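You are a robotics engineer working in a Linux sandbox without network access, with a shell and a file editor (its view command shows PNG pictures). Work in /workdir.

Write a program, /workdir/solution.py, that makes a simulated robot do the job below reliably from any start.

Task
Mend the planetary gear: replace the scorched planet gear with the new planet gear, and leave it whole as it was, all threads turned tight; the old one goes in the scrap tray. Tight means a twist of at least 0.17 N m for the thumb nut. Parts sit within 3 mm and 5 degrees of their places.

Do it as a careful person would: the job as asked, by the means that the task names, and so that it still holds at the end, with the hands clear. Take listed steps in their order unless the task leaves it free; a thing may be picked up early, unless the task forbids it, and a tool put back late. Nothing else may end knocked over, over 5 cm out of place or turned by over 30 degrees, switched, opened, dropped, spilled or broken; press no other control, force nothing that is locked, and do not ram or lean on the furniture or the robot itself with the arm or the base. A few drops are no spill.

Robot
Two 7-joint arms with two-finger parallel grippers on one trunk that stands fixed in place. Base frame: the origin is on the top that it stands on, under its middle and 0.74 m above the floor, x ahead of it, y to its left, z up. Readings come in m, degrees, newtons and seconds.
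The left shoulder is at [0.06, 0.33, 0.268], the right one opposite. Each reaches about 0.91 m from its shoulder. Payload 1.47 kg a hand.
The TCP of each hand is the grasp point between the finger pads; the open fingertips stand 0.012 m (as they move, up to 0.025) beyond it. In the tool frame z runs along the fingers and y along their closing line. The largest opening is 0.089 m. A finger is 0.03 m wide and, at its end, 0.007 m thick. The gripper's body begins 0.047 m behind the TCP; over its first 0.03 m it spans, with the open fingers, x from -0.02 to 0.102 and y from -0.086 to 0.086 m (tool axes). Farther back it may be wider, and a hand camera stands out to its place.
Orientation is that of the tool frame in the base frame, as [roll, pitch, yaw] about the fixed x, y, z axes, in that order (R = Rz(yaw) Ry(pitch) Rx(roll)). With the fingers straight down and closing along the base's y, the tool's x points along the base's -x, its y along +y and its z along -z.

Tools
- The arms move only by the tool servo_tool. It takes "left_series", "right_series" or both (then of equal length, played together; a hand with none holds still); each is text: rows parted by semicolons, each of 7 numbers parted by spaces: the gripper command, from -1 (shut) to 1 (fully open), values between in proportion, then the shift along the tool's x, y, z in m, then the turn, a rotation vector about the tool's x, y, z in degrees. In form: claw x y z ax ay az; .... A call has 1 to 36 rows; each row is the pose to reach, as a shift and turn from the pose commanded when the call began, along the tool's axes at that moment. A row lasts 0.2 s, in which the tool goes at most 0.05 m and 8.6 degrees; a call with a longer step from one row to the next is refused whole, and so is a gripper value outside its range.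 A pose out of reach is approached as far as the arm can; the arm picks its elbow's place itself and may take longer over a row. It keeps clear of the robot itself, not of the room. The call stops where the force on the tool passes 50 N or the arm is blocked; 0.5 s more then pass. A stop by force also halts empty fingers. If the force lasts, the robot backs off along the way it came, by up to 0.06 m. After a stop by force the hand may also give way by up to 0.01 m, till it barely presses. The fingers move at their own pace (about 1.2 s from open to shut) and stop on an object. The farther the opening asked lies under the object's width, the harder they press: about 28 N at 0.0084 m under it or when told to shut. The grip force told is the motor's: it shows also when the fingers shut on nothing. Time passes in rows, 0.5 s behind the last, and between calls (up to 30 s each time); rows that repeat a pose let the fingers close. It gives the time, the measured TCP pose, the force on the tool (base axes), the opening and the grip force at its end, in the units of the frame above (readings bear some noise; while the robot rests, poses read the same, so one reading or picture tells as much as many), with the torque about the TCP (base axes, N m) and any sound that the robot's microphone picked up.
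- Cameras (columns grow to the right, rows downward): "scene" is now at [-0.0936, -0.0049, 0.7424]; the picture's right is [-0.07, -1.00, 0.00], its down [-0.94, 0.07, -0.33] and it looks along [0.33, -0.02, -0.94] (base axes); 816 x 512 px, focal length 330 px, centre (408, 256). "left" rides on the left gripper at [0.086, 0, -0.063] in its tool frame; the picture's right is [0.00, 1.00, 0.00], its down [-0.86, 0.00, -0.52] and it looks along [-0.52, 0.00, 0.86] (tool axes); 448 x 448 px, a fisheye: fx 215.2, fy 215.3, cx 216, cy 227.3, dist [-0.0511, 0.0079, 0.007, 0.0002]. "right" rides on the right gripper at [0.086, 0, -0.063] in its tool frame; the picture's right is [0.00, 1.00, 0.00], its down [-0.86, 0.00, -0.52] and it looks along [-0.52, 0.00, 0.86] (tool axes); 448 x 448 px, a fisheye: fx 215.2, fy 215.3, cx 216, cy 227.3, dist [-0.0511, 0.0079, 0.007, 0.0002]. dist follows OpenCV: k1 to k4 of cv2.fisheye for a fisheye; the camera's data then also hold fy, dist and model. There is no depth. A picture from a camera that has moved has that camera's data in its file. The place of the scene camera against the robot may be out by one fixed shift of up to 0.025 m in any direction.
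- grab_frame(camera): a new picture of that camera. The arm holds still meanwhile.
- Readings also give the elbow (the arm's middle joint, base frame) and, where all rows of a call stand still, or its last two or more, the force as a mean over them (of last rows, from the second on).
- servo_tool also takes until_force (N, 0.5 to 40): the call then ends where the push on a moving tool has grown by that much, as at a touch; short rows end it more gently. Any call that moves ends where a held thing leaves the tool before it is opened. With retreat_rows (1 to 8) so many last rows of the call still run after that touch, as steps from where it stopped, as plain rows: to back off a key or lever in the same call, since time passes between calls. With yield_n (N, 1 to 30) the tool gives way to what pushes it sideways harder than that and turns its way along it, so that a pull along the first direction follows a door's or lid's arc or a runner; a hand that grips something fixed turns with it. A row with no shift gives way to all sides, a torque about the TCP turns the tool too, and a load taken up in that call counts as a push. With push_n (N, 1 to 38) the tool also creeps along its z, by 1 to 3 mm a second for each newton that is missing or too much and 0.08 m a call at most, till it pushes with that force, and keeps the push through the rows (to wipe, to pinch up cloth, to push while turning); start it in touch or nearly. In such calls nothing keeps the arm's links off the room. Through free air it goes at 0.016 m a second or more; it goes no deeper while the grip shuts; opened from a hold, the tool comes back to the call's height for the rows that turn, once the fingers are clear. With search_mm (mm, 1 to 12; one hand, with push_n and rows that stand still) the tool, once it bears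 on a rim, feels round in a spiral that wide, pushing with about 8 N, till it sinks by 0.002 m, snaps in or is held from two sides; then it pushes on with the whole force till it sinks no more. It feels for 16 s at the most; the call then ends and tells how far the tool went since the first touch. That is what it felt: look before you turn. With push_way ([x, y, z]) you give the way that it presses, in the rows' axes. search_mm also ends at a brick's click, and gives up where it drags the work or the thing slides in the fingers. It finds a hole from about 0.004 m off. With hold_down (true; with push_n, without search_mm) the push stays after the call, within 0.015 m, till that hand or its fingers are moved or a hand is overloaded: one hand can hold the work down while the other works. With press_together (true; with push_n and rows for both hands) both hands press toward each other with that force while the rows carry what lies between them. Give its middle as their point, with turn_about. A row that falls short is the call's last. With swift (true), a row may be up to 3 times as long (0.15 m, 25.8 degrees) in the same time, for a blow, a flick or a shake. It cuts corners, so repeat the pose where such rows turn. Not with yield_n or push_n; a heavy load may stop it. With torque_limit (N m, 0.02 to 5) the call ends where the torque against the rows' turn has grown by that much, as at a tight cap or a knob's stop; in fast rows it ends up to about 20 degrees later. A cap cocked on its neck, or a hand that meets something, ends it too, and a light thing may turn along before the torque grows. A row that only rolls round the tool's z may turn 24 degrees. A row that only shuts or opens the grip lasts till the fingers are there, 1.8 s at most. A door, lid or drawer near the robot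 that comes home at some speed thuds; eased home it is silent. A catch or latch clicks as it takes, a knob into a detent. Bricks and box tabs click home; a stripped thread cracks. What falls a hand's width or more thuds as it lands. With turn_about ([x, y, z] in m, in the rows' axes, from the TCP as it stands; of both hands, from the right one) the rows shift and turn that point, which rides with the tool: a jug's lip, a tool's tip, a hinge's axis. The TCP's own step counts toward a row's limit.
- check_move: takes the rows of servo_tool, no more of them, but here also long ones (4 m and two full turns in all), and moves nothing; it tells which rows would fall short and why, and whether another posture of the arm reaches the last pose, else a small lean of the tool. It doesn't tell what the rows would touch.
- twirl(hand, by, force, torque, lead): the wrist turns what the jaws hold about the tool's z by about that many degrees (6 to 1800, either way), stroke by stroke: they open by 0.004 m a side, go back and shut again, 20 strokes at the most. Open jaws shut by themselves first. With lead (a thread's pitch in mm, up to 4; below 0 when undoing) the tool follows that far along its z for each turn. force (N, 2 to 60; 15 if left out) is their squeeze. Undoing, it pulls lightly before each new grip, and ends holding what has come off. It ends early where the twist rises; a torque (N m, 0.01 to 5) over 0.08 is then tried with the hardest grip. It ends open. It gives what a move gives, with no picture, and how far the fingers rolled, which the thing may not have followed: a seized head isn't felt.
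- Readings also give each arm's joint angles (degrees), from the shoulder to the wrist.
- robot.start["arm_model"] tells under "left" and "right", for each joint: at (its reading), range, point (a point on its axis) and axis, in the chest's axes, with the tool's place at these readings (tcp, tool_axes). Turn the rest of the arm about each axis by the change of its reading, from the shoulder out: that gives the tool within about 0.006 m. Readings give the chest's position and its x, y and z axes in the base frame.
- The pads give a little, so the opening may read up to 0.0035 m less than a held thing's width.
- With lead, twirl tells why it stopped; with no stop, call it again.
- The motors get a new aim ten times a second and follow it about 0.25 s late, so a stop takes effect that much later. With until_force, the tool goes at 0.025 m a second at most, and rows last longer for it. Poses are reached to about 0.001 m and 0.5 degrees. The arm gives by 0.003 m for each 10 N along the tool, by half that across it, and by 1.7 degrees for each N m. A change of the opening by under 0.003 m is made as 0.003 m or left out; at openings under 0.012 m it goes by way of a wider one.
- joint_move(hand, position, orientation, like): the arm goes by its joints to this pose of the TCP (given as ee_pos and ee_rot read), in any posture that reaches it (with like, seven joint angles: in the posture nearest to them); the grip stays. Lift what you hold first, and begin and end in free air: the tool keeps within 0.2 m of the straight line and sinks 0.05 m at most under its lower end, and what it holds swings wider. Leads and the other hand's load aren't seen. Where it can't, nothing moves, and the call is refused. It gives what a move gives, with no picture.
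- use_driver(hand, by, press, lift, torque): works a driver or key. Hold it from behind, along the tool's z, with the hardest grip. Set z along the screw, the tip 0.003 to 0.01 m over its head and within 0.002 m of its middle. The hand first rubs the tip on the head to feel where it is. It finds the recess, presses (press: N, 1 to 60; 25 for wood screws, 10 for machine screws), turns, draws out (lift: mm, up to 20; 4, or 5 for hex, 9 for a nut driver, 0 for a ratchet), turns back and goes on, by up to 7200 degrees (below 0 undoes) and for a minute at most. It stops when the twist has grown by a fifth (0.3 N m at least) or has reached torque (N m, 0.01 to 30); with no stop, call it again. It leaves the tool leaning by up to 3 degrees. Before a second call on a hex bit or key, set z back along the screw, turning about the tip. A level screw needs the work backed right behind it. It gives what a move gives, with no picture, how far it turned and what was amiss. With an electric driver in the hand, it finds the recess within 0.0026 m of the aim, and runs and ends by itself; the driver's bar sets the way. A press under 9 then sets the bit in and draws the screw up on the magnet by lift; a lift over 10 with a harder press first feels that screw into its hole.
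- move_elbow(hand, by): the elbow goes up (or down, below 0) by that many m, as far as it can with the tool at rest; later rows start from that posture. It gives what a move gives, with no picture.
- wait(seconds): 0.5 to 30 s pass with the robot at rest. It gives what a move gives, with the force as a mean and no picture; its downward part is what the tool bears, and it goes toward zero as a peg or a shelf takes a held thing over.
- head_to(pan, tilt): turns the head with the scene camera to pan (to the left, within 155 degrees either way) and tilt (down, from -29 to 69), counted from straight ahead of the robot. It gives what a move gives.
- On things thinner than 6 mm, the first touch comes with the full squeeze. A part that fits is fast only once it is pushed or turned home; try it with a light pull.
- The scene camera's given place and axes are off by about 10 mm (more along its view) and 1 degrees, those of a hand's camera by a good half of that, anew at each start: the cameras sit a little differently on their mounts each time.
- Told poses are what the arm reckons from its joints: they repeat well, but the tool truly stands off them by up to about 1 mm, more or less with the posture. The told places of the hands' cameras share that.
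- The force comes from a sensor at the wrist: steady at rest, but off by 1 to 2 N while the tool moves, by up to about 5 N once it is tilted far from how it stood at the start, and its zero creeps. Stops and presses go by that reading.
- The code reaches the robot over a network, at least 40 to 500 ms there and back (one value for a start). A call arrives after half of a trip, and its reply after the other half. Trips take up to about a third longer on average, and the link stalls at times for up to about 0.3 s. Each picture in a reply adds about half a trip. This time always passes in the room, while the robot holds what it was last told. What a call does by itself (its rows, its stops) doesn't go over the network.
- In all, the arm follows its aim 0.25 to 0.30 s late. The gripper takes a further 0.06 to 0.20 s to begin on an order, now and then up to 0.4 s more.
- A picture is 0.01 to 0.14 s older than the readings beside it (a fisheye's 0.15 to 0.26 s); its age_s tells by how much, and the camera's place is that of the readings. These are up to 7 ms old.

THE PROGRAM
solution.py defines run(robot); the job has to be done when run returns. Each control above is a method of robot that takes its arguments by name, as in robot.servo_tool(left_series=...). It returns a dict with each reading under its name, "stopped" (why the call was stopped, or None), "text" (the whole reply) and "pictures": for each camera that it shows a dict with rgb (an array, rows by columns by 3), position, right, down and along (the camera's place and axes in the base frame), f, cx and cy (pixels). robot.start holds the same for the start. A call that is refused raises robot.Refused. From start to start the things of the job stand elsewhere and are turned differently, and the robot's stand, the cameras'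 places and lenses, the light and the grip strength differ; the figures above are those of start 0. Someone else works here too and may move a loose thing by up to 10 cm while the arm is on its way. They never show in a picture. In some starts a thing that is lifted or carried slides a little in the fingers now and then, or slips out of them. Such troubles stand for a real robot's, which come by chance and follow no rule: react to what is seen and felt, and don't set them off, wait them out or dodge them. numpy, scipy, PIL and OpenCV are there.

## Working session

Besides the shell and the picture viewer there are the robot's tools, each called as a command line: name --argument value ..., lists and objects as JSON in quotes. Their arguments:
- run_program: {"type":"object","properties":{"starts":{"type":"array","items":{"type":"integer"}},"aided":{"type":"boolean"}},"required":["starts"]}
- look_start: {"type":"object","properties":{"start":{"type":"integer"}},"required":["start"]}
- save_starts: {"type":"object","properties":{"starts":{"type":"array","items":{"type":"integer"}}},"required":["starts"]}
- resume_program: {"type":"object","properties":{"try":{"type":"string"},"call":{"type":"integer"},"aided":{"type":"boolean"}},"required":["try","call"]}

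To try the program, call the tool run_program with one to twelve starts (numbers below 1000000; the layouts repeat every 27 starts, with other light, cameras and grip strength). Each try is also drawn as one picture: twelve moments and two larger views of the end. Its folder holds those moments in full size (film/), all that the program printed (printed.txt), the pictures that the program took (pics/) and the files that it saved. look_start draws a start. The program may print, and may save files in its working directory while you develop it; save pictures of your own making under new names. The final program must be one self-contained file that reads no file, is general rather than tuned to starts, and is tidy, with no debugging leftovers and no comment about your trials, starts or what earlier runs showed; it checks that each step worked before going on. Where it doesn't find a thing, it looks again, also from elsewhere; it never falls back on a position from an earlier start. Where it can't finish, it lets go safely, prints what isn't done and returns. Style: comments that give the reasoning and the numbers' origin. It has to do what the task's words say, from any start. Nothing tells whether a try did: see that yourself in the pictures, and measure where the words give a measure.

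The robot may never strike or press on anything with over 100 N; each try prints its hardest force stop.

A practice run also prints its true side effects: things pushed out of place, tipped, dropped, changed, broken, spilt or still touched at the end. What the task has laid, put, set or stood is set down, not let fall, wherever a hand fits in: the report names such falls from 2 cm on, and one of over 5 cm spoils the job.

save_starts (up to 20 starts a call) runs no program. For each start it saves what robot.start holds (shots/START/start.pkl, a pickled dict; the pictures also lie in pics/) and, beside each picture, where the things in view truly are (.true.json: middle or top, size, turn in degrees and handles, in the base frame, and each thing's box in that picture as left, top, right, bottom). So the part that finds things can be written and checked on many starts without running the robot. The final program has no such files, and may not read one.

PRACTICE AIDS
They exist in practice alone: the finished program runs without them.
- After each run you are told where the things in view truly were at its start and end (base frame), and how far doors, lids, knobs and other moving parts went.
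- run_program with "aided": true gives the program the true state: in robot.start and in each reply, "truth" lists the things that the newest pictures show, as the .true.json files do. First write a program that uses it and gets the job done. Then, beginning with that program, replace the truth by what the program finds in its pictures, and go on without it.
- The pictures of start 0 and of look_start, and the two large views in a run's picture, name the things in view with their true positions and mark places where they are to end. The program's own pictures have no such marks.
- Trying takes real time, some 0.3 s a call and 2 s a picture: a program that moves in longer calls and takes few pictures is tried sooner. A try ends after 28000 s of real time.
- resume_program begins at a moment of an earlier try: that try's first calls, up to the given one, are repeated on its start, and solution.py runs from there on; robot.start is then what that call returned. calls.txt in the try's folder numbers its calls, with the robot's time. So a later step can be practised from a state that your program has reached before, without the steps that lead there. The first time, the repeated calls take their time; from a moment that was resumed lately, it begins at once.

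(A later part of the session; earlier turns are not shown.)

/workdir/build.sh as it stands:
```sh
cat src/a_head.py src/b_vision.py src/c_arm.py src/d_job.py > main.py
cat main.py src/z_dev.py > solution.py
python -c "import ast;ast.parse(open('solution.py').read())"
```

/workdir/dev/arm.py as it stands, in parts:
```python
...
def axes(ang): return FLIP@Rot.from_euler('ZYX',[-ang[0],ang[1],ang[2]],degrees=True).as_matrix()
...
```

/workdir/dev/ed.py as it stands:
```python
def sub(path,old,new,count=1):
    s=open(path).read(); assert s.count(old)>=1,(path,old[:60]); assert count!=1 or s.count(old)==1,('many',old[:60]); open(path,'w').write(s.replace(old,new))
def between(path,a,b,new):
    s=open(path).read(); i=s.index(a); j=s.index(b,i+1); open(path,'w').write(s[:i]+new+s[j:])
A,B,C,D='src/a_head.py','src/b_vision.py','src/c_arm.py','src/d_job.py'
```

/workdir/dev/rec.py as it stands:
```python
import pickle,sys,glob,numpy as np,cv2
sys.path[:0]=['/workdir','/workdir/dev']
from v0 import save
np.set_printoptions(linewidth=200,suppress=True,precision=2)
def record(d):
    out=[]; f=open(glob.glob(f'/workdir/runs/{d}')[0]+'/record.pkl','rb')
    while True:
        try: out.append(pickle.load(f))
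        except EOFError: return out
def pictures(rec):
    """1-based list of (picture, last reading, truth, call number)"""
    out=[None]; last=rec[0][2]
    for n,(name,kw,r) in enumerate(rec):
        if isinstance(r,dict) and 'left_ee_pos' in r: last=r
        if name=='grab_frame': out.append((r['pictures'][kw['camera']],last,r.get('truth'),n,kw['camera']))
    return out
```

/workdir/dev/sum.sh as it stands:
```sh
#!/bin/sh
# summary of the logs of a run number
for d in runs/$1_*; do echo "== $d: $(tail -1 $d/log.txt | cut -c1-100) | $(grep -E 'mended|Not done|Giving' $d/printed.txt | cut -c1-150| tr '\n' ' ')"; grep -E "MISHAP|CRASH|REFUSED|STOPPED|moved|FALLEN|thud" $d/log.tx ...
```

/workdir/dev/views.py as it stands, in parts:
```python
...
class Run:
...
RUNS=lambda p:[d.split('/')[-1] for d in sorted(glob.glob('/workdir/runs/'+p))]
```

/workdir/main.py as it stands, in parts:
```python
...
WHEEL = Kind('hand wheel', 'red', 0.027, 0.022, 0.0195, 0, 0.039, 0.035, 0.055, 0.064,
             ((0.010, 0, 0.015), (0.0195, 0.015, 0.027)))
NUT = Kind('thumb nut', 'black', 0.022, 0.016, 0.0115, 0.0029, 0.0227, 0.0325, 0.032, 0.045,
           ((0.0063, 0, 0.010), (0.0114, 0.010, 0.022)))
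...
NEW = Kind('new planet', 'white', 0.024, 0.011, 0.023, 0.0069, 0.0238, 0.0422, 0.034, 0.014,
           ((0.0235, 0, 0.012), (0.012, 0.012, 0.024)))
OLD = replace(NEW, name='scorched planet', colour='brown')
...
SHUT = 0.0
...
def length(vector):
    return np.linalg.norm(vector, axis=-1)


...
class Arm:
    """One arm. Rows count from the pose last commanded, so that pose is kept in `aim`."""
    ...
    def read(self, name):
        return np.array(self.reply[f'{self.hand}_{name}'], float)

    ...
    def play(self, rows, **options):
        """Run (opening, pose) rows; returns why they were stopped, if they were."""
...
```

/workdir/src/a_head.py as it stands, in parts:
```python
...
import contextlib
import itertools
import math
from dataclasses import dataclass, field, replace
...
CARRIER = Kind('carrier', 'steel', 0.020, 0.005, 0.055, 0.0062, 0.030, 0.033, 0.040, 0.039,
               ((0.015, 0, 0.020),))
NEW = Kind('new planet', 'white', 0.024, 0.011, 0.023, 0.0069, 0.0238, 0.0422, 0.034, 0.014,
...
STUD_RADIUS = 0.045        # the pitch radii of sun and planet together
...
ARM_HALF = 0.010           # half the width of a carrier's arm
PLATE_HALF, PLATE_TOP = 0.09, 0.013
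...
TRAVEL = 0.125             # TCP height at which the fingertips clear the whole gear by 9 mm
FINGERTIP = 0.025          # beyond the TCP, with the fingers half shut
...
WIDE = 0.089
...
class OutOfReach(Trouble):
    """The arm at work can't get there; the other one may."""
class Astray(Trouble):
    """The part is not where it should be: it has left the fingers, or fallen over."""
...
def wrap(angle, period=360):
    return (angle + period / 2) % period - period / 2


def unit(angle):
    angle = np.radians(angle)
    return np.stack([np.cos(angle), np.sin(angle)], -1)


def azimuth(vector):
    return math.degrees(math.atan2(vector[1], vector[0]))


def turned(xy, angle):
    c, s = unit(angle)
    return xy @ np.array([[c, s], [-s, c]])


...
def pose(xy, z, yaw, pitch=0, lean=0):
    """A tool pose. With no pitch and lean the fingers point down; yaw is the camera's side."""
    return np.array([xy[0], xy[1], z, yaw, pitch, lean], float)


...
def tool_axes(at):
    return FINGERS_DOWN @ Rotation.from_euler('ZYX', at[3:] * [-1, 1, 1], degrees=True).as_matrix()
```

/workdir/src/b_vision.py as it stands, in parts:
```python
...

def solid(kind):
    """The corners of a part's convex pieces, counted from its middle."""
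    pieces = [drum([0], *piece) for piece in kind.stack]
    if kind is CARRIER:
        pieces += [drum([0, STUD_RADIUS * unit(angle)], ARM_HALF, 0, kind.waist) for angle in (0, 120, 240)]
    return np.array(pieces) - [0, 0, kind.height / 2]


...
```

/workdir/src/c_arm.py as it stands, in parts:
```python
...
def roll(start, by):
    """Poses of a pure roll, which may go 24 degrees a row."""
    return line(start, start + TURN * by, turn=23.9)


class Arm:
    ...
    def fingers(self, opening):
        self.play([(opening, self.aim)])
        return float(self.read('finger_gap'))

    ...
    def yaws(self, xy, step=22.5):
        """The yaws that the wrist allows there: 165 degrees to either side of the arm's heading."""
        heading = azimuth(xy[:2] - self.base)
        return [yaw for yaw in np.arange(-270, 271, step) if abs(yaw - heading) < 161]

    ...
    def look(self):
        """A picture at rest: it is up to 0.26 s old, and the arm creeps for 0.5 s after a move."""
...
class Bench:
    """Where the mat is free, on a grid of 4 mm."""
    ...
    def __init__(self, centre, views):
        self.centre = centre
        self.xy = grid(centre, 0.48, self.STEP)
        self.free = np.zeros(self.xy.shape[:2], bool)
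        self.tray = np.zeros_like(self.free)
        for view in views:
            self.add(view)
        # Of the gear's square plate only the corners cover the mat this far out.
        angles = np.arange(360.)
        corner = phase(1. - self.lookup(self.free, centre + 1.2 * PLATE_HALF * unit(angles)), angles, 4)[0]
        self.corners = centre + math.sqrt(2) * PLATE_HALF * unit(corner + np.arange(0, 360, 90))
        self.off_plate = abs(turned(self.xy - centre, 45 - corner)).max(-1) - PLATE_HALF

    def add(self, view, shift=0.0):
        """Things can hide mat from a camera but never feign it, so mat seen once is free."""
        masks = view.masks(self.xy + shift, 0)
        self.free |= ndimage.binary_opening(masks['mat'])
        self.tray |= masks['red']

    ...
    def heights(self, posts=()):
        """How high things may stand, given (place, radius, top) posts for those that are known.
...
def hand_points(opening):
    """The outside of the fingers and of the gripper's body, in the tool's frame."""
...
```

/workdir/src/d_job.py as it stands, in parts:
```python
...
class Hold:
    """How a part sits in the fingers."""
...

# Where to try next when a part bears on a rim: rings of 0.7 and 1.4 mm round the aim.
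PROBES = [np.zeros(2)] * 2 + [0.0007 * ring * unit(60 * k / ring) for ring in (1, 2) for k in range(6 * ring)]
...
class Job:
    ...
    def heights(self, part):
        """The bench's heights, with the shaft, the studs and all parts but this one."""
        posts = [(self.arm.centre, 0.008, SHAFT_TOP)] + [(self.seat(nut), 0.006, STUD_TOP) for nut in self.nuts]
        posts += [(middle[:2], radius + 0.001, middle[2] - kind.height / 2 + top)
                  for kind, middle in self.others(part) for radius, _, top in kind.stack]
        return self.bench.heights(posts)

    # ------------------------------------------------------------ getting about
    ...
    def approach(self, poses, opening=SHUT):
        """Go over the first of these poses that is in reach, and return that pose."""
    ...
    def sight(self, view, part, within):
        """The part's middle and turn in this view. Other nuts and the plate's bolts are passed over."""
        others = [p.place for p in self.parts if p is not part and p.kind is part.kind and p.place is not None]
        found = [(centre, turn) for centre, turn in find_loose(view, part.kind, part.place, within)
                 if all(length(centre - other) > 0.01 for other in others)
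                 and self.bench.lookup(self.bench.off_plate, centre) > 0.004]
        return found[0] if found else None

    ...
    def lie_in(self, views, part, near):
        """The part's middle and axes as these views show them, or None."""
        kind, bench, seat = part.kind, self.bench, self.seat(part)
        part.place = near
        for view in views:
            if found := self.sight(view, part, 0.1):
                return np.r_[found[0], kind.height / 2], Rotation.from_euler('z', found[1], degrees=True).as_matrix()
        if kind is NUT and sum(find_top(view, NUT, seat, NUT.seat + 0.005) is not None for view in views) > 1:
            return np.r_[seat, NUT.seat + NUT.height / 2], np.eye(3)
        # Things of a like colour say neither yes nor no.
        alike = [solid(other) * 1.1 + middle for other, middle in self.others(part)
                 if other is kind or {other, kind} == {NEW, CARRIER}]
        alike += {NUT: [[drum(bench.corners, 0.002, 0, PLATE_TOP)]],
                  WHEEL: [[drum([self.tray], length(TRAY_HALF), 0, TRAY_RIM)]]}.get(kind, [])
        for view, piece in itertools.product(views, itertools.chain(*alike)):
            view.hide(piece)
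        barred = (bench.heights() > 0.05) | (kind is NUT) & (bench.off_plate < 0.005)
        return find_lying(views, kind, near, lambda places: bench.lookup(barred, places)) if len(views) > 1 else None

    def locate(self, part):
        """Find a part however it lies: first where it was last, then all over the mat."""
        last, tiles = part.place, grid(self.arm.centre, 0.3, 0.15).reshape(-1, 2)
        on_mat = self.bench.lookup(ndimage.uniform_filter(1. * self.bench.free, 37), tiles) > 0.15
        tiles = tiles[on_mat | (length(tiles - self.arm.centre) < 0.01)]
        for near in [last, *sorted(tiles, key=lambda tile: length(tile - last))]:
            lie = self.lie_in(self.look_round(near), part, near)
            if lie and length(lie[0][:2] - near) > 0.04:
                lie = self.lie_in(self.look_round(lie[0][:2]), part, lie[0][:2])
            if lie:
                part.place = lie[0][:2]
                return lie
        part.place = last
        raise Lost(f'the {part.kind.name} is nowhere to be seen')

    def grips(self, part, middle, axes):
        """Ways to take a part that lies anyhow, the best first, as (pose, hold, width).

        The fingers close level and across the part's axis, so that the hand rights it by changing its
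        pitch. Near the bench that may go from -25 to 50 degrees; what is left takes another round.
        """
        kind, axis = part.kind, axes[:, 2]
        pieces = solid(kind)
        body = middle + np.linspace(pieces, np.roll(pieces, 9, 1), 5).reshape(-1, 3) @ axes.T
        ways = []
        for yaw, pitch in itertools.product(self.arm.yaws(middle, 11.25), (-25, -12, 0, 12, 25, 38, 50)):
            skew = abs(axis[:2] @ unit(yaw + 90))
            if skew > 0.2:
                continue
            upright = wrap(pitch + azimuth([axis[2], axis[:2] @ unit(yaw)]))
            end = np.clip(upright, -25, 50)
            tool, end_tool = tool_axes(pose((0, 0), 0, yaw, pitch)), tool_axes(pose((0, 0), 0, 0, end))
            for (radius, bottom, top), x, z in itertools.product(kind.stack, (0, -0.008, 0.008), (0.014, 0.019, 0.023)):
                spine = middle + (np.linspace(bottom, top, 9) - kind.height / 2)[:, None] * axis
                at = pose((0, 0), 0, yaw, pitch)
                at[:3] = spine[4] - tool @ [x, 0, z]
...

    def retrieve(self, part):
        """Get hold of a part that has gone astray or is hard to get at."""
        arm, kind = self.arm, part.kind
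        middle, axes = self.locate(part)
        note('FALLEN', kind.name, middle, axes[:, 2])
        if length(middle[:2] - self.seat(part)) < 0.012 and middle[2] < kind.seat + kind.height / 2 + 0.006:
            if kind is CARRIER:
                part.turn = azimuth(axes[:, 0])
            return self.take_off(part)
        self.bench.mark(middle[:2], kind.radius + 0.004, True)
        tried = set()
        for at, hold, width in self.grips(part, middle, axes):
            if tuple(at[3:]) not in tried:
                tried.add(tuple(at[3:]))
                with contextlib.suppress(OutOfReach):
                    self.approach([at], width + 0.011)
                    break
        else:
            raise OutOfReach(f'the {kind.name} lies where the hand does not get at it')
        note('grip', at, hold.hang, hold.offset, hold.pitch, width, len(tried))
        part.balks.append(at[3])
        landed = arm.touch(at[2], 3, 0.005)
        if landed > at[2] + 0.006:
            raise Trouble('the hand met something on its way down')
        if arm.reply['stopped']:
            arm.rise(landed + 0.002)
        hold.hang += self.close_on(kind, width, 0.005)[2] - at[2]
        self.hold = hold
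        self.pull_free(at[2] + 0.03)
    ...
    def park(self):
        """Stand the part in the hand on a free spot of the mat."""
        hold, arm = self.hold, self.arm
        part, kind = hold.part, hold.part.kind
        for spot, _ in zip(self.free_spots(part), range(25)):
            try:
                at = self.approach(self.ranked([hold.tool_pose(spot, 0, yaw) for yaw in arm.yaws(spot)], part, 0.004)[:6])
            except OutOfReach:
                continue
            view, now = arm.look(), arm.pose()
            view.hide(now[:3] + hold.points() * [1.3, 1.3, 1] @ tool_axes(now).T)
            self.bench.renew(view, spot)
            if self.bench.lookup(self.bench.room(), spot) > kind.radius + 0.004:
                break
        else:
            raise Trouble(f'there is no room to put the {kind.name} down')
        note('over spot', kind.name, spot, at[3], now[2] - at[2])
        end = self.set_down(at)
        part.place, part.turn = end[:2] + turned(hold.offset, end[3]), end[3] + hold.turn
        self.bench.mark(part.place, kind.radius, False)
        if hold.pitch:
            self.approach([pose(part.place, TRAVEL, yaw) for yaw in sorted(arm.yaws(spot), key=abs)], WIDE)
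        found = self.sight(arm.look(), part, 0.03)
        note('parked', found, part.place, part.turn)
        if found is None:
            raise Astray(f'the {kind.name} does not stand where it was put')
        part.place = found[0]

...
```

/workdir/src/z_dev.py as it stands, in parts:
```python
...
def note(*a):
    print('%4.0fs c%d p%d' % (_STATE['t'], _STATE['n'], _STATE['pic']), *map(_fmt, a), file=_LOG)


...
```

```bash
cd /workdir && python - <<'E'
import sys; sys.path.insert(0,'dev')
from ed import *
sub(D,'''        return self.bench.heights(posts)
''','''        if self.carrier.place is None:
            posts += [(self.arm.centre + out * unit(nut.stud), ARM_HALF + 0.002, CARRIER.seat + CARRIER.waist)
                      for nut in self.nuts for out in (0.025, 0.035, STUD_RADIUS)]
        return self.bench.heights(posts)
''')
sub(D,'''        part.place = near
        for view in views:
            if found := self.sight(view, part, 0.1):
                return np.r_[found[0], kind.height / 2], Rotation.from_euler('z', found[1], degrees=True).as_matrix()
''','')
sub(D,'''        if hold.pitch:
            self.approach([pose(part.place, TRAVEL, yaw) for yaw in sorted(arm.yaws(spot), key=abs)], WIDE)
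        found = self.sight(arm.look(), part, 0.03)
        note('parked', found, part.place, part.turn)
        if found is None:
            raise Astray(f'the {kind.name} does not stand where it was put')
''','''        # What a steeply pitched hand has put down may lie anyhow, and needs a look from all sides.
        found = self.sight(arm.look(), part, 0.03) if abs(hold.pitch) < 20 else None
        note('parked', found, part.place, part.turn)
        if found is None:
            raise Astray(f'the {kind.name} is not seen to stand where it was put')
''')
sub(D,'''        part.place = last
        raise Lost''','''        raise Lost''')
between(D,"    def grips(self","    def retrieve(",'''    def grips(self, part, middle, axes):
        """Ways to take a part that lies anyhow, the best first, as (pose, hold, width)."""
        ways = []
        for piece in part.kind.stack:
            width = 2 * piece[0]
            some = [way for yaw in self.arm.yaws(middle, 11.25) for pitch in PITCHES
                    if width > 0.02 and (way := best_grip(part, middle, axes, piece, yaw, pitch))]
            if some:
                crowding = self.crowding([at for _, at, _ in some], part, width + CLEARANCE)
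                ways += [(cost + more, at, hold, width) for (cost, at, hold), more in zip(some, crowding)]
        return [way[1:] for way in sorted(ways, key=lambda way: way[0])]

''')
between(D,"        tried = set()","        part.balks.append",'''        grips = self.grips(part, middle, axes)
        at = self.approach([at for at, _, _ in grips], WIDE if False else None)
''')
between(D,"        grips = self.grips(","        part.balks.append",'''        for at, hold, width in self.grips(part, middle, axes):
            with contextlib.suppress(OutOfReach):
                self.approach([at], width + CLEARANCE)
                break
        else:
            raise OutOfReach(f'the {kind.name} lies where the hand does not get at it')
        note('grip', at, hold.hang, hold.offset, hold.pitch, width)
''')
sub(D,'''# Where to try next when''','''def best_grip(part, middle, axes, piece, yaw, pitch):
    """Cost, tool pose and hold for taking a part that lies anyhow by one of its round pieces, or None.

    The fingers close level and across the part's axis, so that the hand rights it by changing its
    pitch, as far as the bench allows; what tilt is left takes another round.
    """
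    kind, axis, (radius, bottom, top) = part.kind, axes[:, 2], piece
    skew = abs(axis[:2] @ unit(yaw + 90))
    if skew > 0.2:
        return None
    upright = wrap(pitch + azimuth([axis[2], axis[:2] @ unit(yaw)]))
    end = np.clip(upright, PITCHES[0], PITCHES[-1])
    tool, end_tool = tool_axes(pose((0, 0), 0, yaw, pitch)), tool_axes(pose((0, 0), 0, 0, end))
    # In the tool's axes, from the piece's middle: the part's middle, its body, and the piece's axis.
    centre = (kind.height - bottom - top) / 2 * axis @ tool
    body = centre + np.linspace(solid(kind), np.roll(solid(kind), 9, 1), 5).reshape(-1, 3) @ axes.T @ tool
    spine = np.linspace(-0.5, 0.5, 9)[:, None] * (top - bottom) * axis @ tool
    hand, ways = hand_points(2 * radius), []
    for x, z in itertools.product((0, -0.008, 0.008), (0.015, 0.018, 0.021, 0.023)):
        spot = np.array([x, 0, z])
        at = np.r_[middle - tool @ (spot + centre), yaw, pitch, 0]
        # The pads must bear on 5 mm of the piece, and nothing wider may come between the fingers.
        reach = FINGERTIP - 0.004 * abs(math.sin(math.radians(upright)))
        held = (top - bottom) * np.mean((abs(x + spine[:, 0]) < 0.012) & (z + spine[:, 2] < reach))
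        wider = (abs(body[:, 1]) > radius + 0.004) & (abs(x + body[:, 0]) < 0.016) & (z + body[:, 2] < FINGERTIP + 0.001)
        if held > 0.005 and not wider.any() and at[2] + (hand @ tool[2]).min() > 0.002:
            hang = -((spot + body) @ end_tool[2]).min()
            drop = max(-(hand @ end_tool[2]).min() - hang, 0)
            # In m of crowding: 10 degrees of tilt left count as 2 mm, and so does a drop of 4 mm at the end.
            cost = (2e-4 * abs(upright - end) + 0.5 * drop + 0.4 * max(0.011 - held, 0) + 0.1 * abs(x)
                    + 3e-5 * (abs(pitch) + abs(end)) + 0.005 * skew + 1e-5 * abs(yaw)
                    + 0.01 * sum(abs(wrap(yaw - balk)) < 20 for balk in part.balks))
            ways.append((cost, at, Hold(part, hang + drop, (end_tool @ (spot + centre))[:2] * [1, 0], part.turn - yaw, end)))
    return min(ways, key=lambda way: way[0], default=None)


# Beyond these pitches the hand's body would reach lower than its fingers.
PITCHES = (-25, -12, 0, 12, 25, 38, 50)
# How much wider than a fallen part the fingers open: its place is known to 3 mm.
CLEARANCE = 0.011
# Where to try next when''')
sub(B,"def solid(kind):","@functools.lru_cache\ndef solid(kind):")
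sub(A,"import itertools\n","import functools\nimport itertools\n")
E
sh build.sh; cat > /tmp/t7.py <<'E'
import sys,time; sys.path.insert(0,'/workdir/dev')
from views import *
M.note=lambda *a:None
for d in RUNS('021_*'):
    R=Run(d); first=[i for i in range(1,len(R.P)) if R.P[i][4]!='scene'][0]
    b=Bench(R.centre,[R.view(i) for i in range(first,first+11) if R.P[i][1][R.hand+'_finger_gap']>0.08])
    print(d, '%.1f'%wrap(azimuth(b.corners[0]-R.centre)-45,90),end='; ')
print()
class Rb: start=R.start
job=Job(Rb); job.arm=job.arms[0]; job.arm.centre=R.centre; job.bench=b; b.free[b.off_plate>0]=True
for k,n in enumerate(job.nuts): n.stud=120.*k
job.new.place=R.centre+[0,0.3]
for part,tilt,z in ((job.nuts[0],0,0.011),(job.nuts[0],64,0.010),(job.nuts[0],90,0.011),(job.nuts[0],180,0.011),(job.wheel,58,0.017),(job.wheel,90,0.02),(job.wheel,180,0.0135),(job.new,0,0.012),(job.new,30,0.022),(job.new,90,0.025),(job.new,135,0.015),(job.new,180,0.012),(job.carrier,0,0.01),(job.carrier,50,0.05)):
    t0=time.time(); ax=Rotation.from_euler('ZY',[30,tilt],degrees=True).as_matrix(); c=np.r_[R.centre+[0.05,0.17],z]
    g=job.grips(part,c,ax); print(part.kind.name,tilt,len(g),'%.1fs'%(time.time()-t0),end=' ')
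    for at,h,w in g[:2]: print('|',np.round((at[:3]-c)*1e3),at[3:5],'hang %.0f off %.0f end %.0f w %.0f'%(h.hang*1e3,h.offset[0]*1e3,h.pitch,w*1e3),end=' ')
    print()
E
python /tmp/t7.py
```

```text
021_start1 -0.8; 021_start10 -1.6; 021_start13 -2.4; 021_start14 -0.9; 021_start15 -2.2; 021_start16 -1.6; 021_start18 3.0; 021_start2 -0.8; 021_start20 -2.5; 021_start21 -2.4; 021_start22 -2.2; 021_start3 3.9; 
thumb nut 0 203 0.2s | [ 0.  0. 20.] [0. 0.] hang 31 off 0 end 0 w 23 | [ 0.  0. 20.] [-11.25   0.  ] hang 31 off 0 end 0 w 23 
thumb nut 64 28 0.1s | [ 7.  4. 20.] [ 33.75 -12.  ] hang 28 off 14 end 50 w 23 | [ 7.  4. 20.] [ 22.5 -12. ] hang 28 off 14 end 50 w 23 
thumb nut 90 20 0.1s | [13.  9. 20.] [-146.25   50.  ] hang 33 off -15 end -25 w 23 | [14.  7. 20.] [-157.5   50. ] hang 33 off -15 end -25 w 23 
thumb nut 180 87 0.2s | [-3.  0. 19.] [  0. -12.] hang 28 off 18 end 50 w 23 | [-3.  1. 19.] [-11.25 -12.  ] hang 28 off 18 end 50 w 23 
hand wheel 58 28 0.1s | [11.  7. 18.] [ 33.75 -25.  ] hang 34 off 8 end 33 w 39 | [ 8.  5. 19.] [ 33.75 -12.  ] hang 32 off 11 end 46 w 39 
hand wheel 90 28 0.1s | [12.  7. 14.] [ 33.75 -25.  ] hang 33 off 10 end 50 w 39 | [12.  6. 14.] [ 22.5 -25. ] hang 33 off 10 end 50 w 39 
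hand wheel 180 87 0.3s | [-3.  0. 17.] [  0. -12.] hang 28 off 16 end 50 w 39 | [-3.  1. 17.] [-11.25 -12.  ] hang 29 off 16 end 50 w 39 
new planet 0 252 0.6s | [ 0.  0. 15.] [0. 0.] hang 27 off 0 end 0 w 47 | [ 0.  0. 27.] [0. 0.] hang 39 off 0 end 0 w 24 
new planet 30 71 0.2s | [ 5. -0. 11.] [ 11.25 -25.  ] hang 28 off 1 end 4 w 47 | [ 4.  1. 11.] [ 22.5 -25. ] hang 26 off 2 end 5 w 47 
new planet 90 28 0.1s | [ 6.  5. 10.] [ 33.75 -25.  ] hang 28 off 8 end 50 w 47 | [ 6.  5. 12.] [-146.25   50.  ] hang 29 off -9 end -25 w 47 
new planet 135 42 0.1s | [ 2.  1. 18.] [ 33.75 -25.  ] hang 33 off 17 end 50 w 47 | [ 2.  0. 18.] [ 22.5 -25. ] hang 33 off 17 end 50 w 47 
new planet 180 203 0.3s | [ 6.  0. 20.] [  0. -25.] hang 34 off 17 end 50 w 47 | [-14.   0.  18.] [ 0. 50.] hang 40 off -13 end -25 w 47 
carrier 0 109 0.2s | [ 0.  0. 21.] [0. 0.] hang 31 off 0 end 0 w 30 | [ 0.  0. 21.] [-11.25   0.  ] hang 31 off 0 end 0 w 30 
carrier 50 1 0.1s | [19. 13.  9.] [-146.25   50.  ] hang 35 off 8 end 0 w 30 
```

```bash
cd /workdir && python - <<'E'
import sys; sys.path.insert(0,'dev')
from ed import *
between(C,"        # Of the gear's square plate only","    def add(",'''        # The gear's square plate is turned so that the least mat shows where it would be.
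        squares = [abs(turned(self.xy - centre, -turn)).max(-1) - PLATE_HALF for turn in range(90)]
        turn = np.argmin([(0.008 - square[self.free]).clip(0).sum() for square in squares])
        self.corners = centre + math.sqrt(2) * PLATE_HALF * unit(turn + np.arange(45, 360, 90))
        self.off_plate = squares[turn]

''')
sub(A,"((0.015, 0, 0.020),)","((0.015, 0.005, 0.020),)")
sub(D,"(0.015, 0.018, 0.021, 0.023)","(0.015, 0.018, 0.021, 0.023, 0.026)")
E
sh build.sh; python /tmp/t7.py | sed -n '1p;13,16p'
```

```text
021_start1 1.0; 021_start10 1.0; 021_start13 1.0; 021_start14 -1.0; 021_start15 1.0; 021_start16 -1.0; 021_start18 1.0; 021_start2 -1.0; 021_start20 1.0; 021_start21 1.0; 021_start22 1.0; 021_start3 1.0; 
new planet 180 203 0.3s | [ 6.  0. 20.] [  0. -25.] hang 34 off 17 end 50 w 47 | [-14.   0.  18.] [ 0. 50.] hang 40 off -13 end -25 w 47 
carrier 0 184 0.2s | [ 0.  0. 24.] [0. 0.] hang 34 off 0 end 0 w 30 | [ 0.  0. 24.] [-11.25   0.  ] hang 34 off 0 end 0 w 30 
carrier 50 8 0.1s | [15. 10. 15.] [-146.25   50.  ] hang 36 off 0 end 0 w 30 | [16. 10. 19.] [ 33.75 -25.  ] hang 39 off 2 end 25 w 30 
```

run_program --starts '[3,10,14,20,22,23]' --aided true

```text
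start 3: the program ran to its end; ended at 1167 s after 559 calls; force stops 0; side effects: none; picture: runs/022_start3/film.png
truly, at the start (base frame, m): ring gear middle [0.145, -0.035, 0.022], turned -180.0 degrees; planet gear middle [0.1, -0.035, 0.026], turned -170.0 degrees; planet gear middle [0.168, -0.074, 0.026], turned -50.0 degrees; planet gear middle [0.05, 0.123, 0.012], turned -21.0 degrees; sun gear middle [0.145, -0.035, 0.045], turned -180.0 degrees; planet carrier middle [0.134, -0.035, 0.049], turned 90.0 degrees; thumb nut middle [0.1, -0.035, 0.056], turned 90.0 degrees; thumb nut middle [0.167, -0.074, 0.056], turned 90.0 degrees; thumb nut middle [0.168, 0.004, 0.056], turned 90.0 degrees; hand wheel middle [0.145, -0.035, 0.078], turned -180.0 degrees; scorched planet gear middle [0.167, 0.004, 0.026], turned 70.0 degrees; scrap top [0.22, 0.24, 0.004], turned 90.0 degrees; scrap tray middle [0.22, 0.24, 0.012], turned 90.0 degrees
truly, at the end (base frame, m): ring gear middle [0.145, -0.035, 0.022], turned -180.0 degrees; planet gear middle [0.1, -0.035, 0.026], turned -170.0 degrees; planet gear middle [0.168, -0.074, 0.026], turned -50.0 degrees; planet gear middle [0.168, 0.004, 0.026], turned 30.0 degrees; sun gear middle [0.145, -0.035, 0.045], turned -180.0 degrees; planet carrier middle [0.151, -0.044, 0.049], turned -150.0 degrees; thumb nut middle [0.1, -0.035, 0.056], turned 138.0 degrees; thumb nut middle [0.167, -0.074, 0.056], turned -180.0 degrees; thumb nut middle [0.167, 0.004, 0.056], turned -39.0 degrees; hand wheel middle [0.145, -0.035, 0.078], turned 165.0 degrees; scorched planet gear middle [0.217, 0.238, 0.016], turned 10.0 degrees; scrap top [0.22, 0.24, 0.004], turned 90.0 degrees; wheel middle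 [0.206, -0.86, 0.025], turned 180.0 degrees; spacer middle [0.195, -0.79, 0.027], turned 90.0 degrees; wheel chock middle [0.205, -0.86, 0.004], turned 90.0 degrees; gear motor middle [0.285, -0.857, 0.01], turned -90.0 degrees
The planetary gear is mended.

start 10: the program ran to its end; ended at 1273 s after 616 calls; force stops 0; side effects: none; picture: runs/022_start10/film.png
truly, at the start (base frame, m): ring gear middle [0.145, 0.015, 0.022], turned -180.0 degrees; planet gear middle [0.1, 0.015, 0.026], turned -170.0 degrees; planet gear middle [0.168, -0.024, 0.026], turned -50.0 degrees; planet gear middle [0.292, 0.029, 0.012], turned 80.0 degrees; sun gear middle [0.145, 0.015, 0.045], turned -180.0 degrees; planet carrier middle [0.134, 0.015, 0.049], turned 90.0 degrees; thumb nut middle [0.1, 0.015, 0.056], turned 90.0 degrees; thumb nut middle [0.167, -0.024, 0.056], turned 90.0 degrees; thumb nut middle [0.168, 0.054, 0.056], turned 90.0 degrees; hand wheel middle [0.145, 0.015, 0.078], turned -180.0 degrees; scorched planet gear middle [0.167, 0.054, 0.026], turned 70.0 degrees; scrap top [0.175, 0.186, 0.004], turned -78.0 degrees; scrap tray middle [0.175, 0.186, 0.012], turned -78.0 degrees
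truly, at the end (base frame, m): ring gear middle [0.145, 0.015, 0.022], turned -180.0 degrees; planet gear middle [0.1, 0.015, 0.026], turned -170.0 degrees; planet gear middle [0.167, -0.024, 0.026], turned -50.0 degrees; planet gear middle [0.167, 0.054, 0.026], turned 149.0 degrees; sun gear middle [0.145, 0.015, 0.045], turned -180.0 degrees; planet carrier middle [0.134, 0.016, 0.049], turned 90.0 degrees; thumb nut middle [0.1, 0.015, 0.056], turned -153.0 degrees; thumb nut middle [0.167, -0.024, 0.056], turned 100.0 degrees; thumb nut middle [0.167, 0.054, 0.056], turned -128.0 degrees; hand wheel middle [0.145, 0.015, 0.078], turned 180.0 degrees; scorched planet gear middle [0.174, 0.186, 0.016], turned 11.0 degrees; scrap top [0.175, 0.186, 0.004], turned -78.0 degrees; wheel middle [0.206, -0.81, 0.025], turned 180.0 degrees; robot chassis middle [0.152, -0.945, 0.03], turned 90.0 degrees; adapter disc middle [0.29, 0.85, 0.007], turned 110.0 degrees; spacer middle [0.195, -0.74, 0.027], turned 90.0 degrees
The planetary gear is mended.

start 14: the program ran to its end; ended at 1197 s after 554 calls; force stops 0; side effects: none; picture: runs/022_start14/film.png
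truly, at the start (base frame, m): ring gear middle [0.145, 0.065, 0.022], turned -180.0 degrees; planet gear middle [0.1, 0.065, 0.026], turned -170.0 degrees; planet gear middle [0.168, 0.026, 0.026], turned -50.0 degrees; planet gear middle [0.283, 0.182, 0.012], turned -72.0 degrees; sun gear middle [0.145, 0.065, 0.045], turned -180.0 degrees; planet carrier middle [0.134, 0.065, 0.049], turned 90.0 degrees; thumb nut middle [0.1, 0.065, 0.056], turned 90.0 degrees; thumb nut middle [0.167, 0.026, 0.056], turned 90.0 degrees; thumb nut middle [0.168, 0.104, 0.056], turned 90.0 degrees; hand wheel middle [0.145, 0.065, 0.078], turned -180.0 degrees; scorched planet gear middle [0.167, 0.104, 0.026], turned 70.0 degrees; scrap top [0.22, 0.34, 0.004], turned 90.0 degrees; scrap tray middle [0.22, 0.34, 0.012], turned 90.0 degrees
truly, at the end (base frame, m): ring gear middle [0.145, 0.065, 0.022], turned -180.0 degrees; planet gear middle [0.1, 0.065, 0.026], turned -170.0 degrees; planet gear middle [0.167, 0.026, 0.026], turned -50.0 degrees; planet gear middle [0.167, 0.103, 0.026], turned -69.0 degrees; sun gear middle [0.145, 0.065, 0.045], turned 180.0 degrees; planet carrier middle [0.15, 0.075, 0.049], turned -30.0 degrees; thumb nut middle [0.1, 0.065, 0.056], turned -175.0 degrees; thumb nut middle [0.167, 0.026, 0.056], turned -102.0 degrees; thumb nut middle [0.167, 0.104, 0.056], turned 35.0 degrees; hand wheel middle [0.145, 0.065, 0.078], turned -180.0 degrees; scorched planet gear middle [0.219, 0.341, 0.016], turned 13.0 degrees; scrap top [0.22, 0.34, 0.004], turned 90.0 degrees; robot chassis middle [0.152, -0.895, 0.03], turned 90.0 degrees; vacuum gauge middle [0.09, 0.91, 0.018], turned 90.0 degrees; gripper plate middle [0.185, 0.84, 0.024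], turned 94.0 degrees; wheel middle [0.206, -0.76, 0.025], turned 180.0 degrees
The planetary gear is mended.

start 20: the program ran to its end; ended at 998 s after 521 calls; force stops 0; side effects: none; picture: runs/022_start20/film.png
truly, at the start (base frame, m): ring gear middle [0.155, 0.035, 0.022], turned 0.0 degrees; planet gear middle [0.2, 0.035, 0.026], turned 10.0 degrees; planet gear middle [0.133, 0.074, 0.026], turned 130.0 degrees; planet gear middle [0.141, -0.095, 0.012], turned 67.0 degrees; sun gear middle [0.155, 0.035, 0.045], turned 0.0 degrees; planet carrier middle [0.166, 0.035, 0.049], turned -90.0 degrees; thumb nut middle [0.2, 0.035, 0.056], turned -90.0 degrees; thumb nut middle [0.133, 0.074, 0.056], turned -90.0 degrees; thumb nut middle [0.132, -0.004, 0.056], turned -90.0 degrees; hand wheel middle [0.155, 0.035, 0.078], turned 0.0 degrees; scorched planet gear middle [0.132, -0.004, 0.026], turned -110.0 degrees; scrap top [0.012, -0.157, 0.004], turned -68.0 degrees; leaflet middle [0.489, 0.1, 0.133], turned -96.0 degrees
truly, at the end (base frame, m): ring gear middle [0.155, 0.035, 0.022], turned 0.0 degrees; planet gear middle [0.2, 0.035, 0.026], turned 10.0 degrees; planet gear middle [0.133, 0.074, 0.026], turned 130.0 degrees; planet gear middle [0.132, -0.003, 0.026], turned 129.0 degrees; sun gear middle [0.155, 0.035, 0.045], turned 0.0 degrees; planet carrier middle [0.167, 0.035, 0.049], turned -90.0 degrees; thumb nut middle [0.2, 0.035, 0.056], turned -38.0 degrees; thumb nut middle [0.133, 0.074, 0.056], turned -8.0 degrees; thumb nut middle [0.132, -0.004, 0.056], turned 10.0 degrees; hand wheel middle [0.155, 0.035, 0.078], turned 0.0 degrees; scorched planet gear middle [0.011, -0.158, 0.016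], turned -169.0 degrees; scrap top [0.012, -0.157, 0.004], turned -68.0 degrees; leaflet middle [0.418, -0.935, 0.133], turned -90.0 degrees; vacuum gauge middle [0.21, -0.81, 0.018], turned -90.0 degrees; wheel middle [0.095, 0.86, 0.025], turned 0.0 degrees; spacer middle [0.105, 0.79, 0.027], turned -90.0 degrees
The planetary gear is mended.

start 22: the program ran to its end; ended at 1045 s after 526 calls; force stops 0; side effects: none; picture: runs/022_start22/film.png
truly, at the start (base frame, m): ring gear middle [0.155, 0.035, 0.022], turned 0.0 degrees; planet gear middle [0.2, 0.035, 0.026], turned 10.0 degrees; planet gear middle [0.133, 0.074, 0.026], turned 130.0 degrees; planet gear middle [0.21, -0.113, 0.012], turned -23.0 degrees; sun gear middle [0.155, 0.035, 0.045], turned 0.0 degrees; planet carrier middle [0.166, 0.035, 0.049], turned -90.0 degrees; thumb nut middle [0.2, 0.035, 0.056], turned -90.0 degrees; thumb nut middle [0.133, 0.074, 0.056], turned -90.0 degrees; thumb nut middle [0.132, -0.004, 0.056], turned -90.0 degrees; hand wheel middle [0.155, 0.035, 0.078], turned 0.0 degrees; scorched planet gear middle [0.132, -0.004, 0.026], turned -110.0 degrees; scrap top [0.074, -0.147, 0.004], turned -2.0 degrees; leaflet middle [0.426, 0.116, 0.133], turned -105.0 degrees
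truly, at the end (base frame, m): ring gear middle [0.155, 0.035, 0.022], turned 0.0 degrees; planet gear middle [0.2, 0.035, 0.026], turned 10.0 degrees; planet gear middle [0.132, 0.074, 0.026], turned 130.0 degrees; planet gear middle [0.133, -0.004, 0.026], turned 30.0 degrees; sun gear middle [0.155, 0.035, 0.045], turned 0.0 degrees; planet carrier middle [0.167, 0.035, 0.049], turned -90.0 degrees; thumb nut middle [0.2, 0.035, 0.056], turned 8.0 degrees; thumb nut middle [0.133, 0.074, 0.056], turned -15.0 degrees; thumb nut middle [0.132, -0.004, 0.056], turned 12.0 degrees; hand wheel middle [0.155, 0.035, 0.078], turned 0.0 degrees; scorched planet gear middle [0.072, -0.151, 0.016], turned -170.0 degrees; scrap top [0.074, -0.147, 0.004], turned -2.0 degrees; leaflet middle [0.418, -0.935, 0.133], turned -90.0 degrees; vacuum gauge middle [0.21, -0.81, 0.018], turned -90.0 degrees; motor driver middle [0.255, 0.855, 0.011], turned -90.0 degrees; brass thumb nut middle [0.18, 0.865, 0.007], turned -90.0 degrees
The planetary gear is mended.

start 23: the program ran to its end; ended at 1013 s after 662 calls; force stops 0; side effects: none; picture: runs/022_start23/film.png
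truly, at the start (base frame, m): ring gear middle [0.155, 0.035, 0.022], turned 0.0 degrees; planet gear middle [0.2, 0.035, 0.026], turned 10.0 degrees; planet gear middle [0.133, 0.074, 0.026], turned 130.0 degrees; planet gear middle [0.007, 0.165, 0.012], turned -62.0 degrees; sun gear middle [0.155, 0.035, 0.045], turned 0.0 degrees; planet carrier middle [0.166, 0.035, 0.049], turned -90.0 degrees; thumb nut middle [0.2, 0.035, 0.056], turned -90.0 degrees; thumb nut middle [0.133, 0.074, 0.056], turned -90.0 degrees; thumb nut middle [0.132, -0.004, 0.056], turned -90.0 degrees; hand wheel middle [0.155, 0.035, 0.078], turned 0.0 degrees; scorched planet gear middle [0.132, -0.004, 0.026], turned -110.0 degrees; scrap top [0.15, -0.195, 0.004], turned 81.0 degrees; leaflet middle [0.448, 0.159, 0.133], turned -93.0 degrees; scrap tray middle [0.15, -0.195, 0.012], turned 81.0 degrees
truly, at the end (base frame, m): ring gear middle [0.155, 0.035, 0.022], turned 0.0 degrees; planet gear middle [0.2, 0.035, 0.026], turned 10.0 degrees; planet gear middle [0.132, 0.074, 0.026], turned 130.0 degrees; planet gear middle [0.133, -0.005, 0.026], turned -9.0 degrees; sun gear middle [0.155, 0.035, 0.045], turned 0.0 degrees; planet carrier middle [0.167, 0.035, 0.049], turned -90.0 degrees; thumb nut middle [0.2, 0.035, 0.056], turned 150.0 degrees; thumb nut middle [0.133, 0.074, 0.056], turned 94.0 degrees; thumb nut middle [0.133, -0.004, 0.056], turned 61.0 degrees; hand wheel middle [0.155, 0.035, 0.078], turned 0.0 degrees; scorched planet gear middle [0.159, -0.171, 0.016], turned -170.0 degrees; scrap top [0.15, -0.195, 0.004], turned 81.0 degrees; leaflet middle [0.418, -0.935, 0.133], turned -90.0 degrees; vacuum gauge middle [0.21, -0.81, 0.018], turned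 -90.0 degrees; motor driver middle [0.255, 0.855, 0.011], turned -90.0 degrees; brass thumb nut middle [0.18, 0.81, 0.007], turned -90.0 degrees
The planetary gear is mended.
```

```bash
cd /workdir; sed -i 's/grep -v "torque against"/grep -v -E "torque (against|grew)"/' dev/sum.sh; sh dev/sum.sh 022 8; grep -h -E "fast at|tighten|wheel (T|F)|unscrewed" runs/022_start{3,20}/log.txt | cut -c1-140 | head -50
```

```text
== runs/022_start10: 1273s c616 p62 END | The planetary gear is mended. 
 627s c301 p42 moved thumb nut [0.2849 0.1059] [0.3356 0.1688]
== runs/022_start14: 1197s c554 p60 END | The planetary gear is mended. 
== runs/022_start20:  998s c521 p60 END | The planetary gear is mended. 
== runs/022_start22: 1044s c526 p59 END | The planetary gear is mended. 
== runs/022_start23: 1013s c662 p61 END | The planetary gear is mended. 
== runs/022_start3: 1167s c559 p66 END | The planetary gear is mended. 
 945s c448 p54 MISHAP thumb nut Trouble('the thumb nut has slid in the fingers')
 200s c101 p16 unscrewed 15
 325s c144 p19 unscrewed 15
 445s c185 p22 unscrewed 15
 653s c316 p44 fast at 0.0020 -7.1000
 749s c352 p44 tighten 0.00 0.21 0.16 0.12 0.03 0.16 0.17 0.26 0.24 0.29 0.31
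 814s c389 p49 fast at 0.0035 -8.9000
 914s c426 p49 tighten 0.00 0.17 0.14 0.10 0.15 0.07 0.07 0.19 0.22 0.30 0.23 0.32
1015s c489 p60 fast at 0.0020 -6.2000
1109s c522 p60 tighten 0.00 0.15 0.13 0.08 0.23 0.01 0.27 0.29
1152s c550 p65 wheel True -0.0004 [-3.0 -9.0 24.6]
 185s c104 p16 unscrewed 15
 295s c144 p19 unscrewed 15
 405s c184 p22 unscrewed 15
 589s c321 p44 fast at 0.0035 -11.0000
 673s c352 p44 tighten 0.00 0.20 0.21 0.25 0.27 0.29
 726s c388 p49 fast at 0.0020 -4.8000
 815s c424 p49 tighten 0.00 0.15 0.12 0.10 0.18 0.13 0.12 0.26 0.22 0.27 0.35
 867s c458 p54 fast at 0.0020 -5.6000
 951s c486 p54 tighten 0.00 0.30 0.27
 984s c512 p59 wheel True -0.0012 [-5.1 7.6 25.4]
```

```bash
cd /workdir && cat > dev/inject.py <<'E'


# dev only: let go of the load in mid-carry, to practise getting it back
_follow, _init = Arm.follow, Job.__init__
_J = {}
def _new_init(self, robot):
    _init(self, robot)
    _J.update(job=self, rng=np.random.default_rng(SEED + int(abs(robot.start['pictures']['scene']['position'][0]) * 1e7) % 100000), count={})
def _new_follow(self, path, opening=None):
    job, rng = _J['job'], _J['rng']
    if job.hold is not None and len(path) > 6 and length(path[-1][:2] - path[0][:2]) > 0.03:
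        name = job.hold.part.kind.name
        if _J['count'].get(name, 0) < DROPS.get(name, 0) and rng.random() < CHANCE:
            _J['count'][name] = _J['count'].get(name, 0) + 1
            k = int(rng.integers(1, len(path) - 2))
            first = max(k - 8, 0)
            _follow(self, path[:first], opening)
            wide = float(self.read('finger_gap')) + 0.008
            note('INJECT', name, k, len(path), path[k])
            self.play([(SHUT, at) for at in path[first:k]] + [(wide, at) for at in path[k:k + 3]] + [(wide, path[k + 2])])
            self.fingers(SHUT)
            return _follow(self, path[k + 2:], opening)
    return _follow(self, path, opening)
Arm.follow, Job.__init__ = _new_follow, _new_init
_retrieve_note = Job.locate
def _locate(self, part):
    names = {WHEEL: 'hand wheel', NUT: 'thumb nut', CARRIER: 'planet carrier', OLD: 'scorched planet gear', NEW: 'planet gear'}
    try:
        return _retrieve_note(self, part)
    finally:
        others = [m for k, m in self.others(part) if k is part.kind]
        note('TRUE', [(np.array(t['centre']), t['tilt']) for t in self.arm.reply.get('truth', []) if t['name'] == names[part.kind]
                      and all(length(np.array(t['centre']) - o) > 0.006 for o in others)])
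Job.locate = _locate
_fit = Job.fit
def _short_fit(self, part):
    if part.kind.name not in SKIP:
        _fit(self, part)
Job.fit = _short_fit
E
cat > dev/inj.sh <<'E'
#!/bin/sh
# usage: inj.sh 'SEED=..; CHANCE=..; DROPS={..}; SKIP=(..)'
sh build.sh; (cat main.py; echo; echo "$1"; cat dev/inject.py src/z_dev.py) > solution.py; python -c "import ast;ast.parse(open('solution.py').read())"
E
sh dev/inj.sh "SEED=1; CHANCE=0.6; DROPS={'carrier':2,'new planet':2,'scorched planet':2}; SKIP=('thumb nut','hand wheel')"
```

```text
(no output)
```

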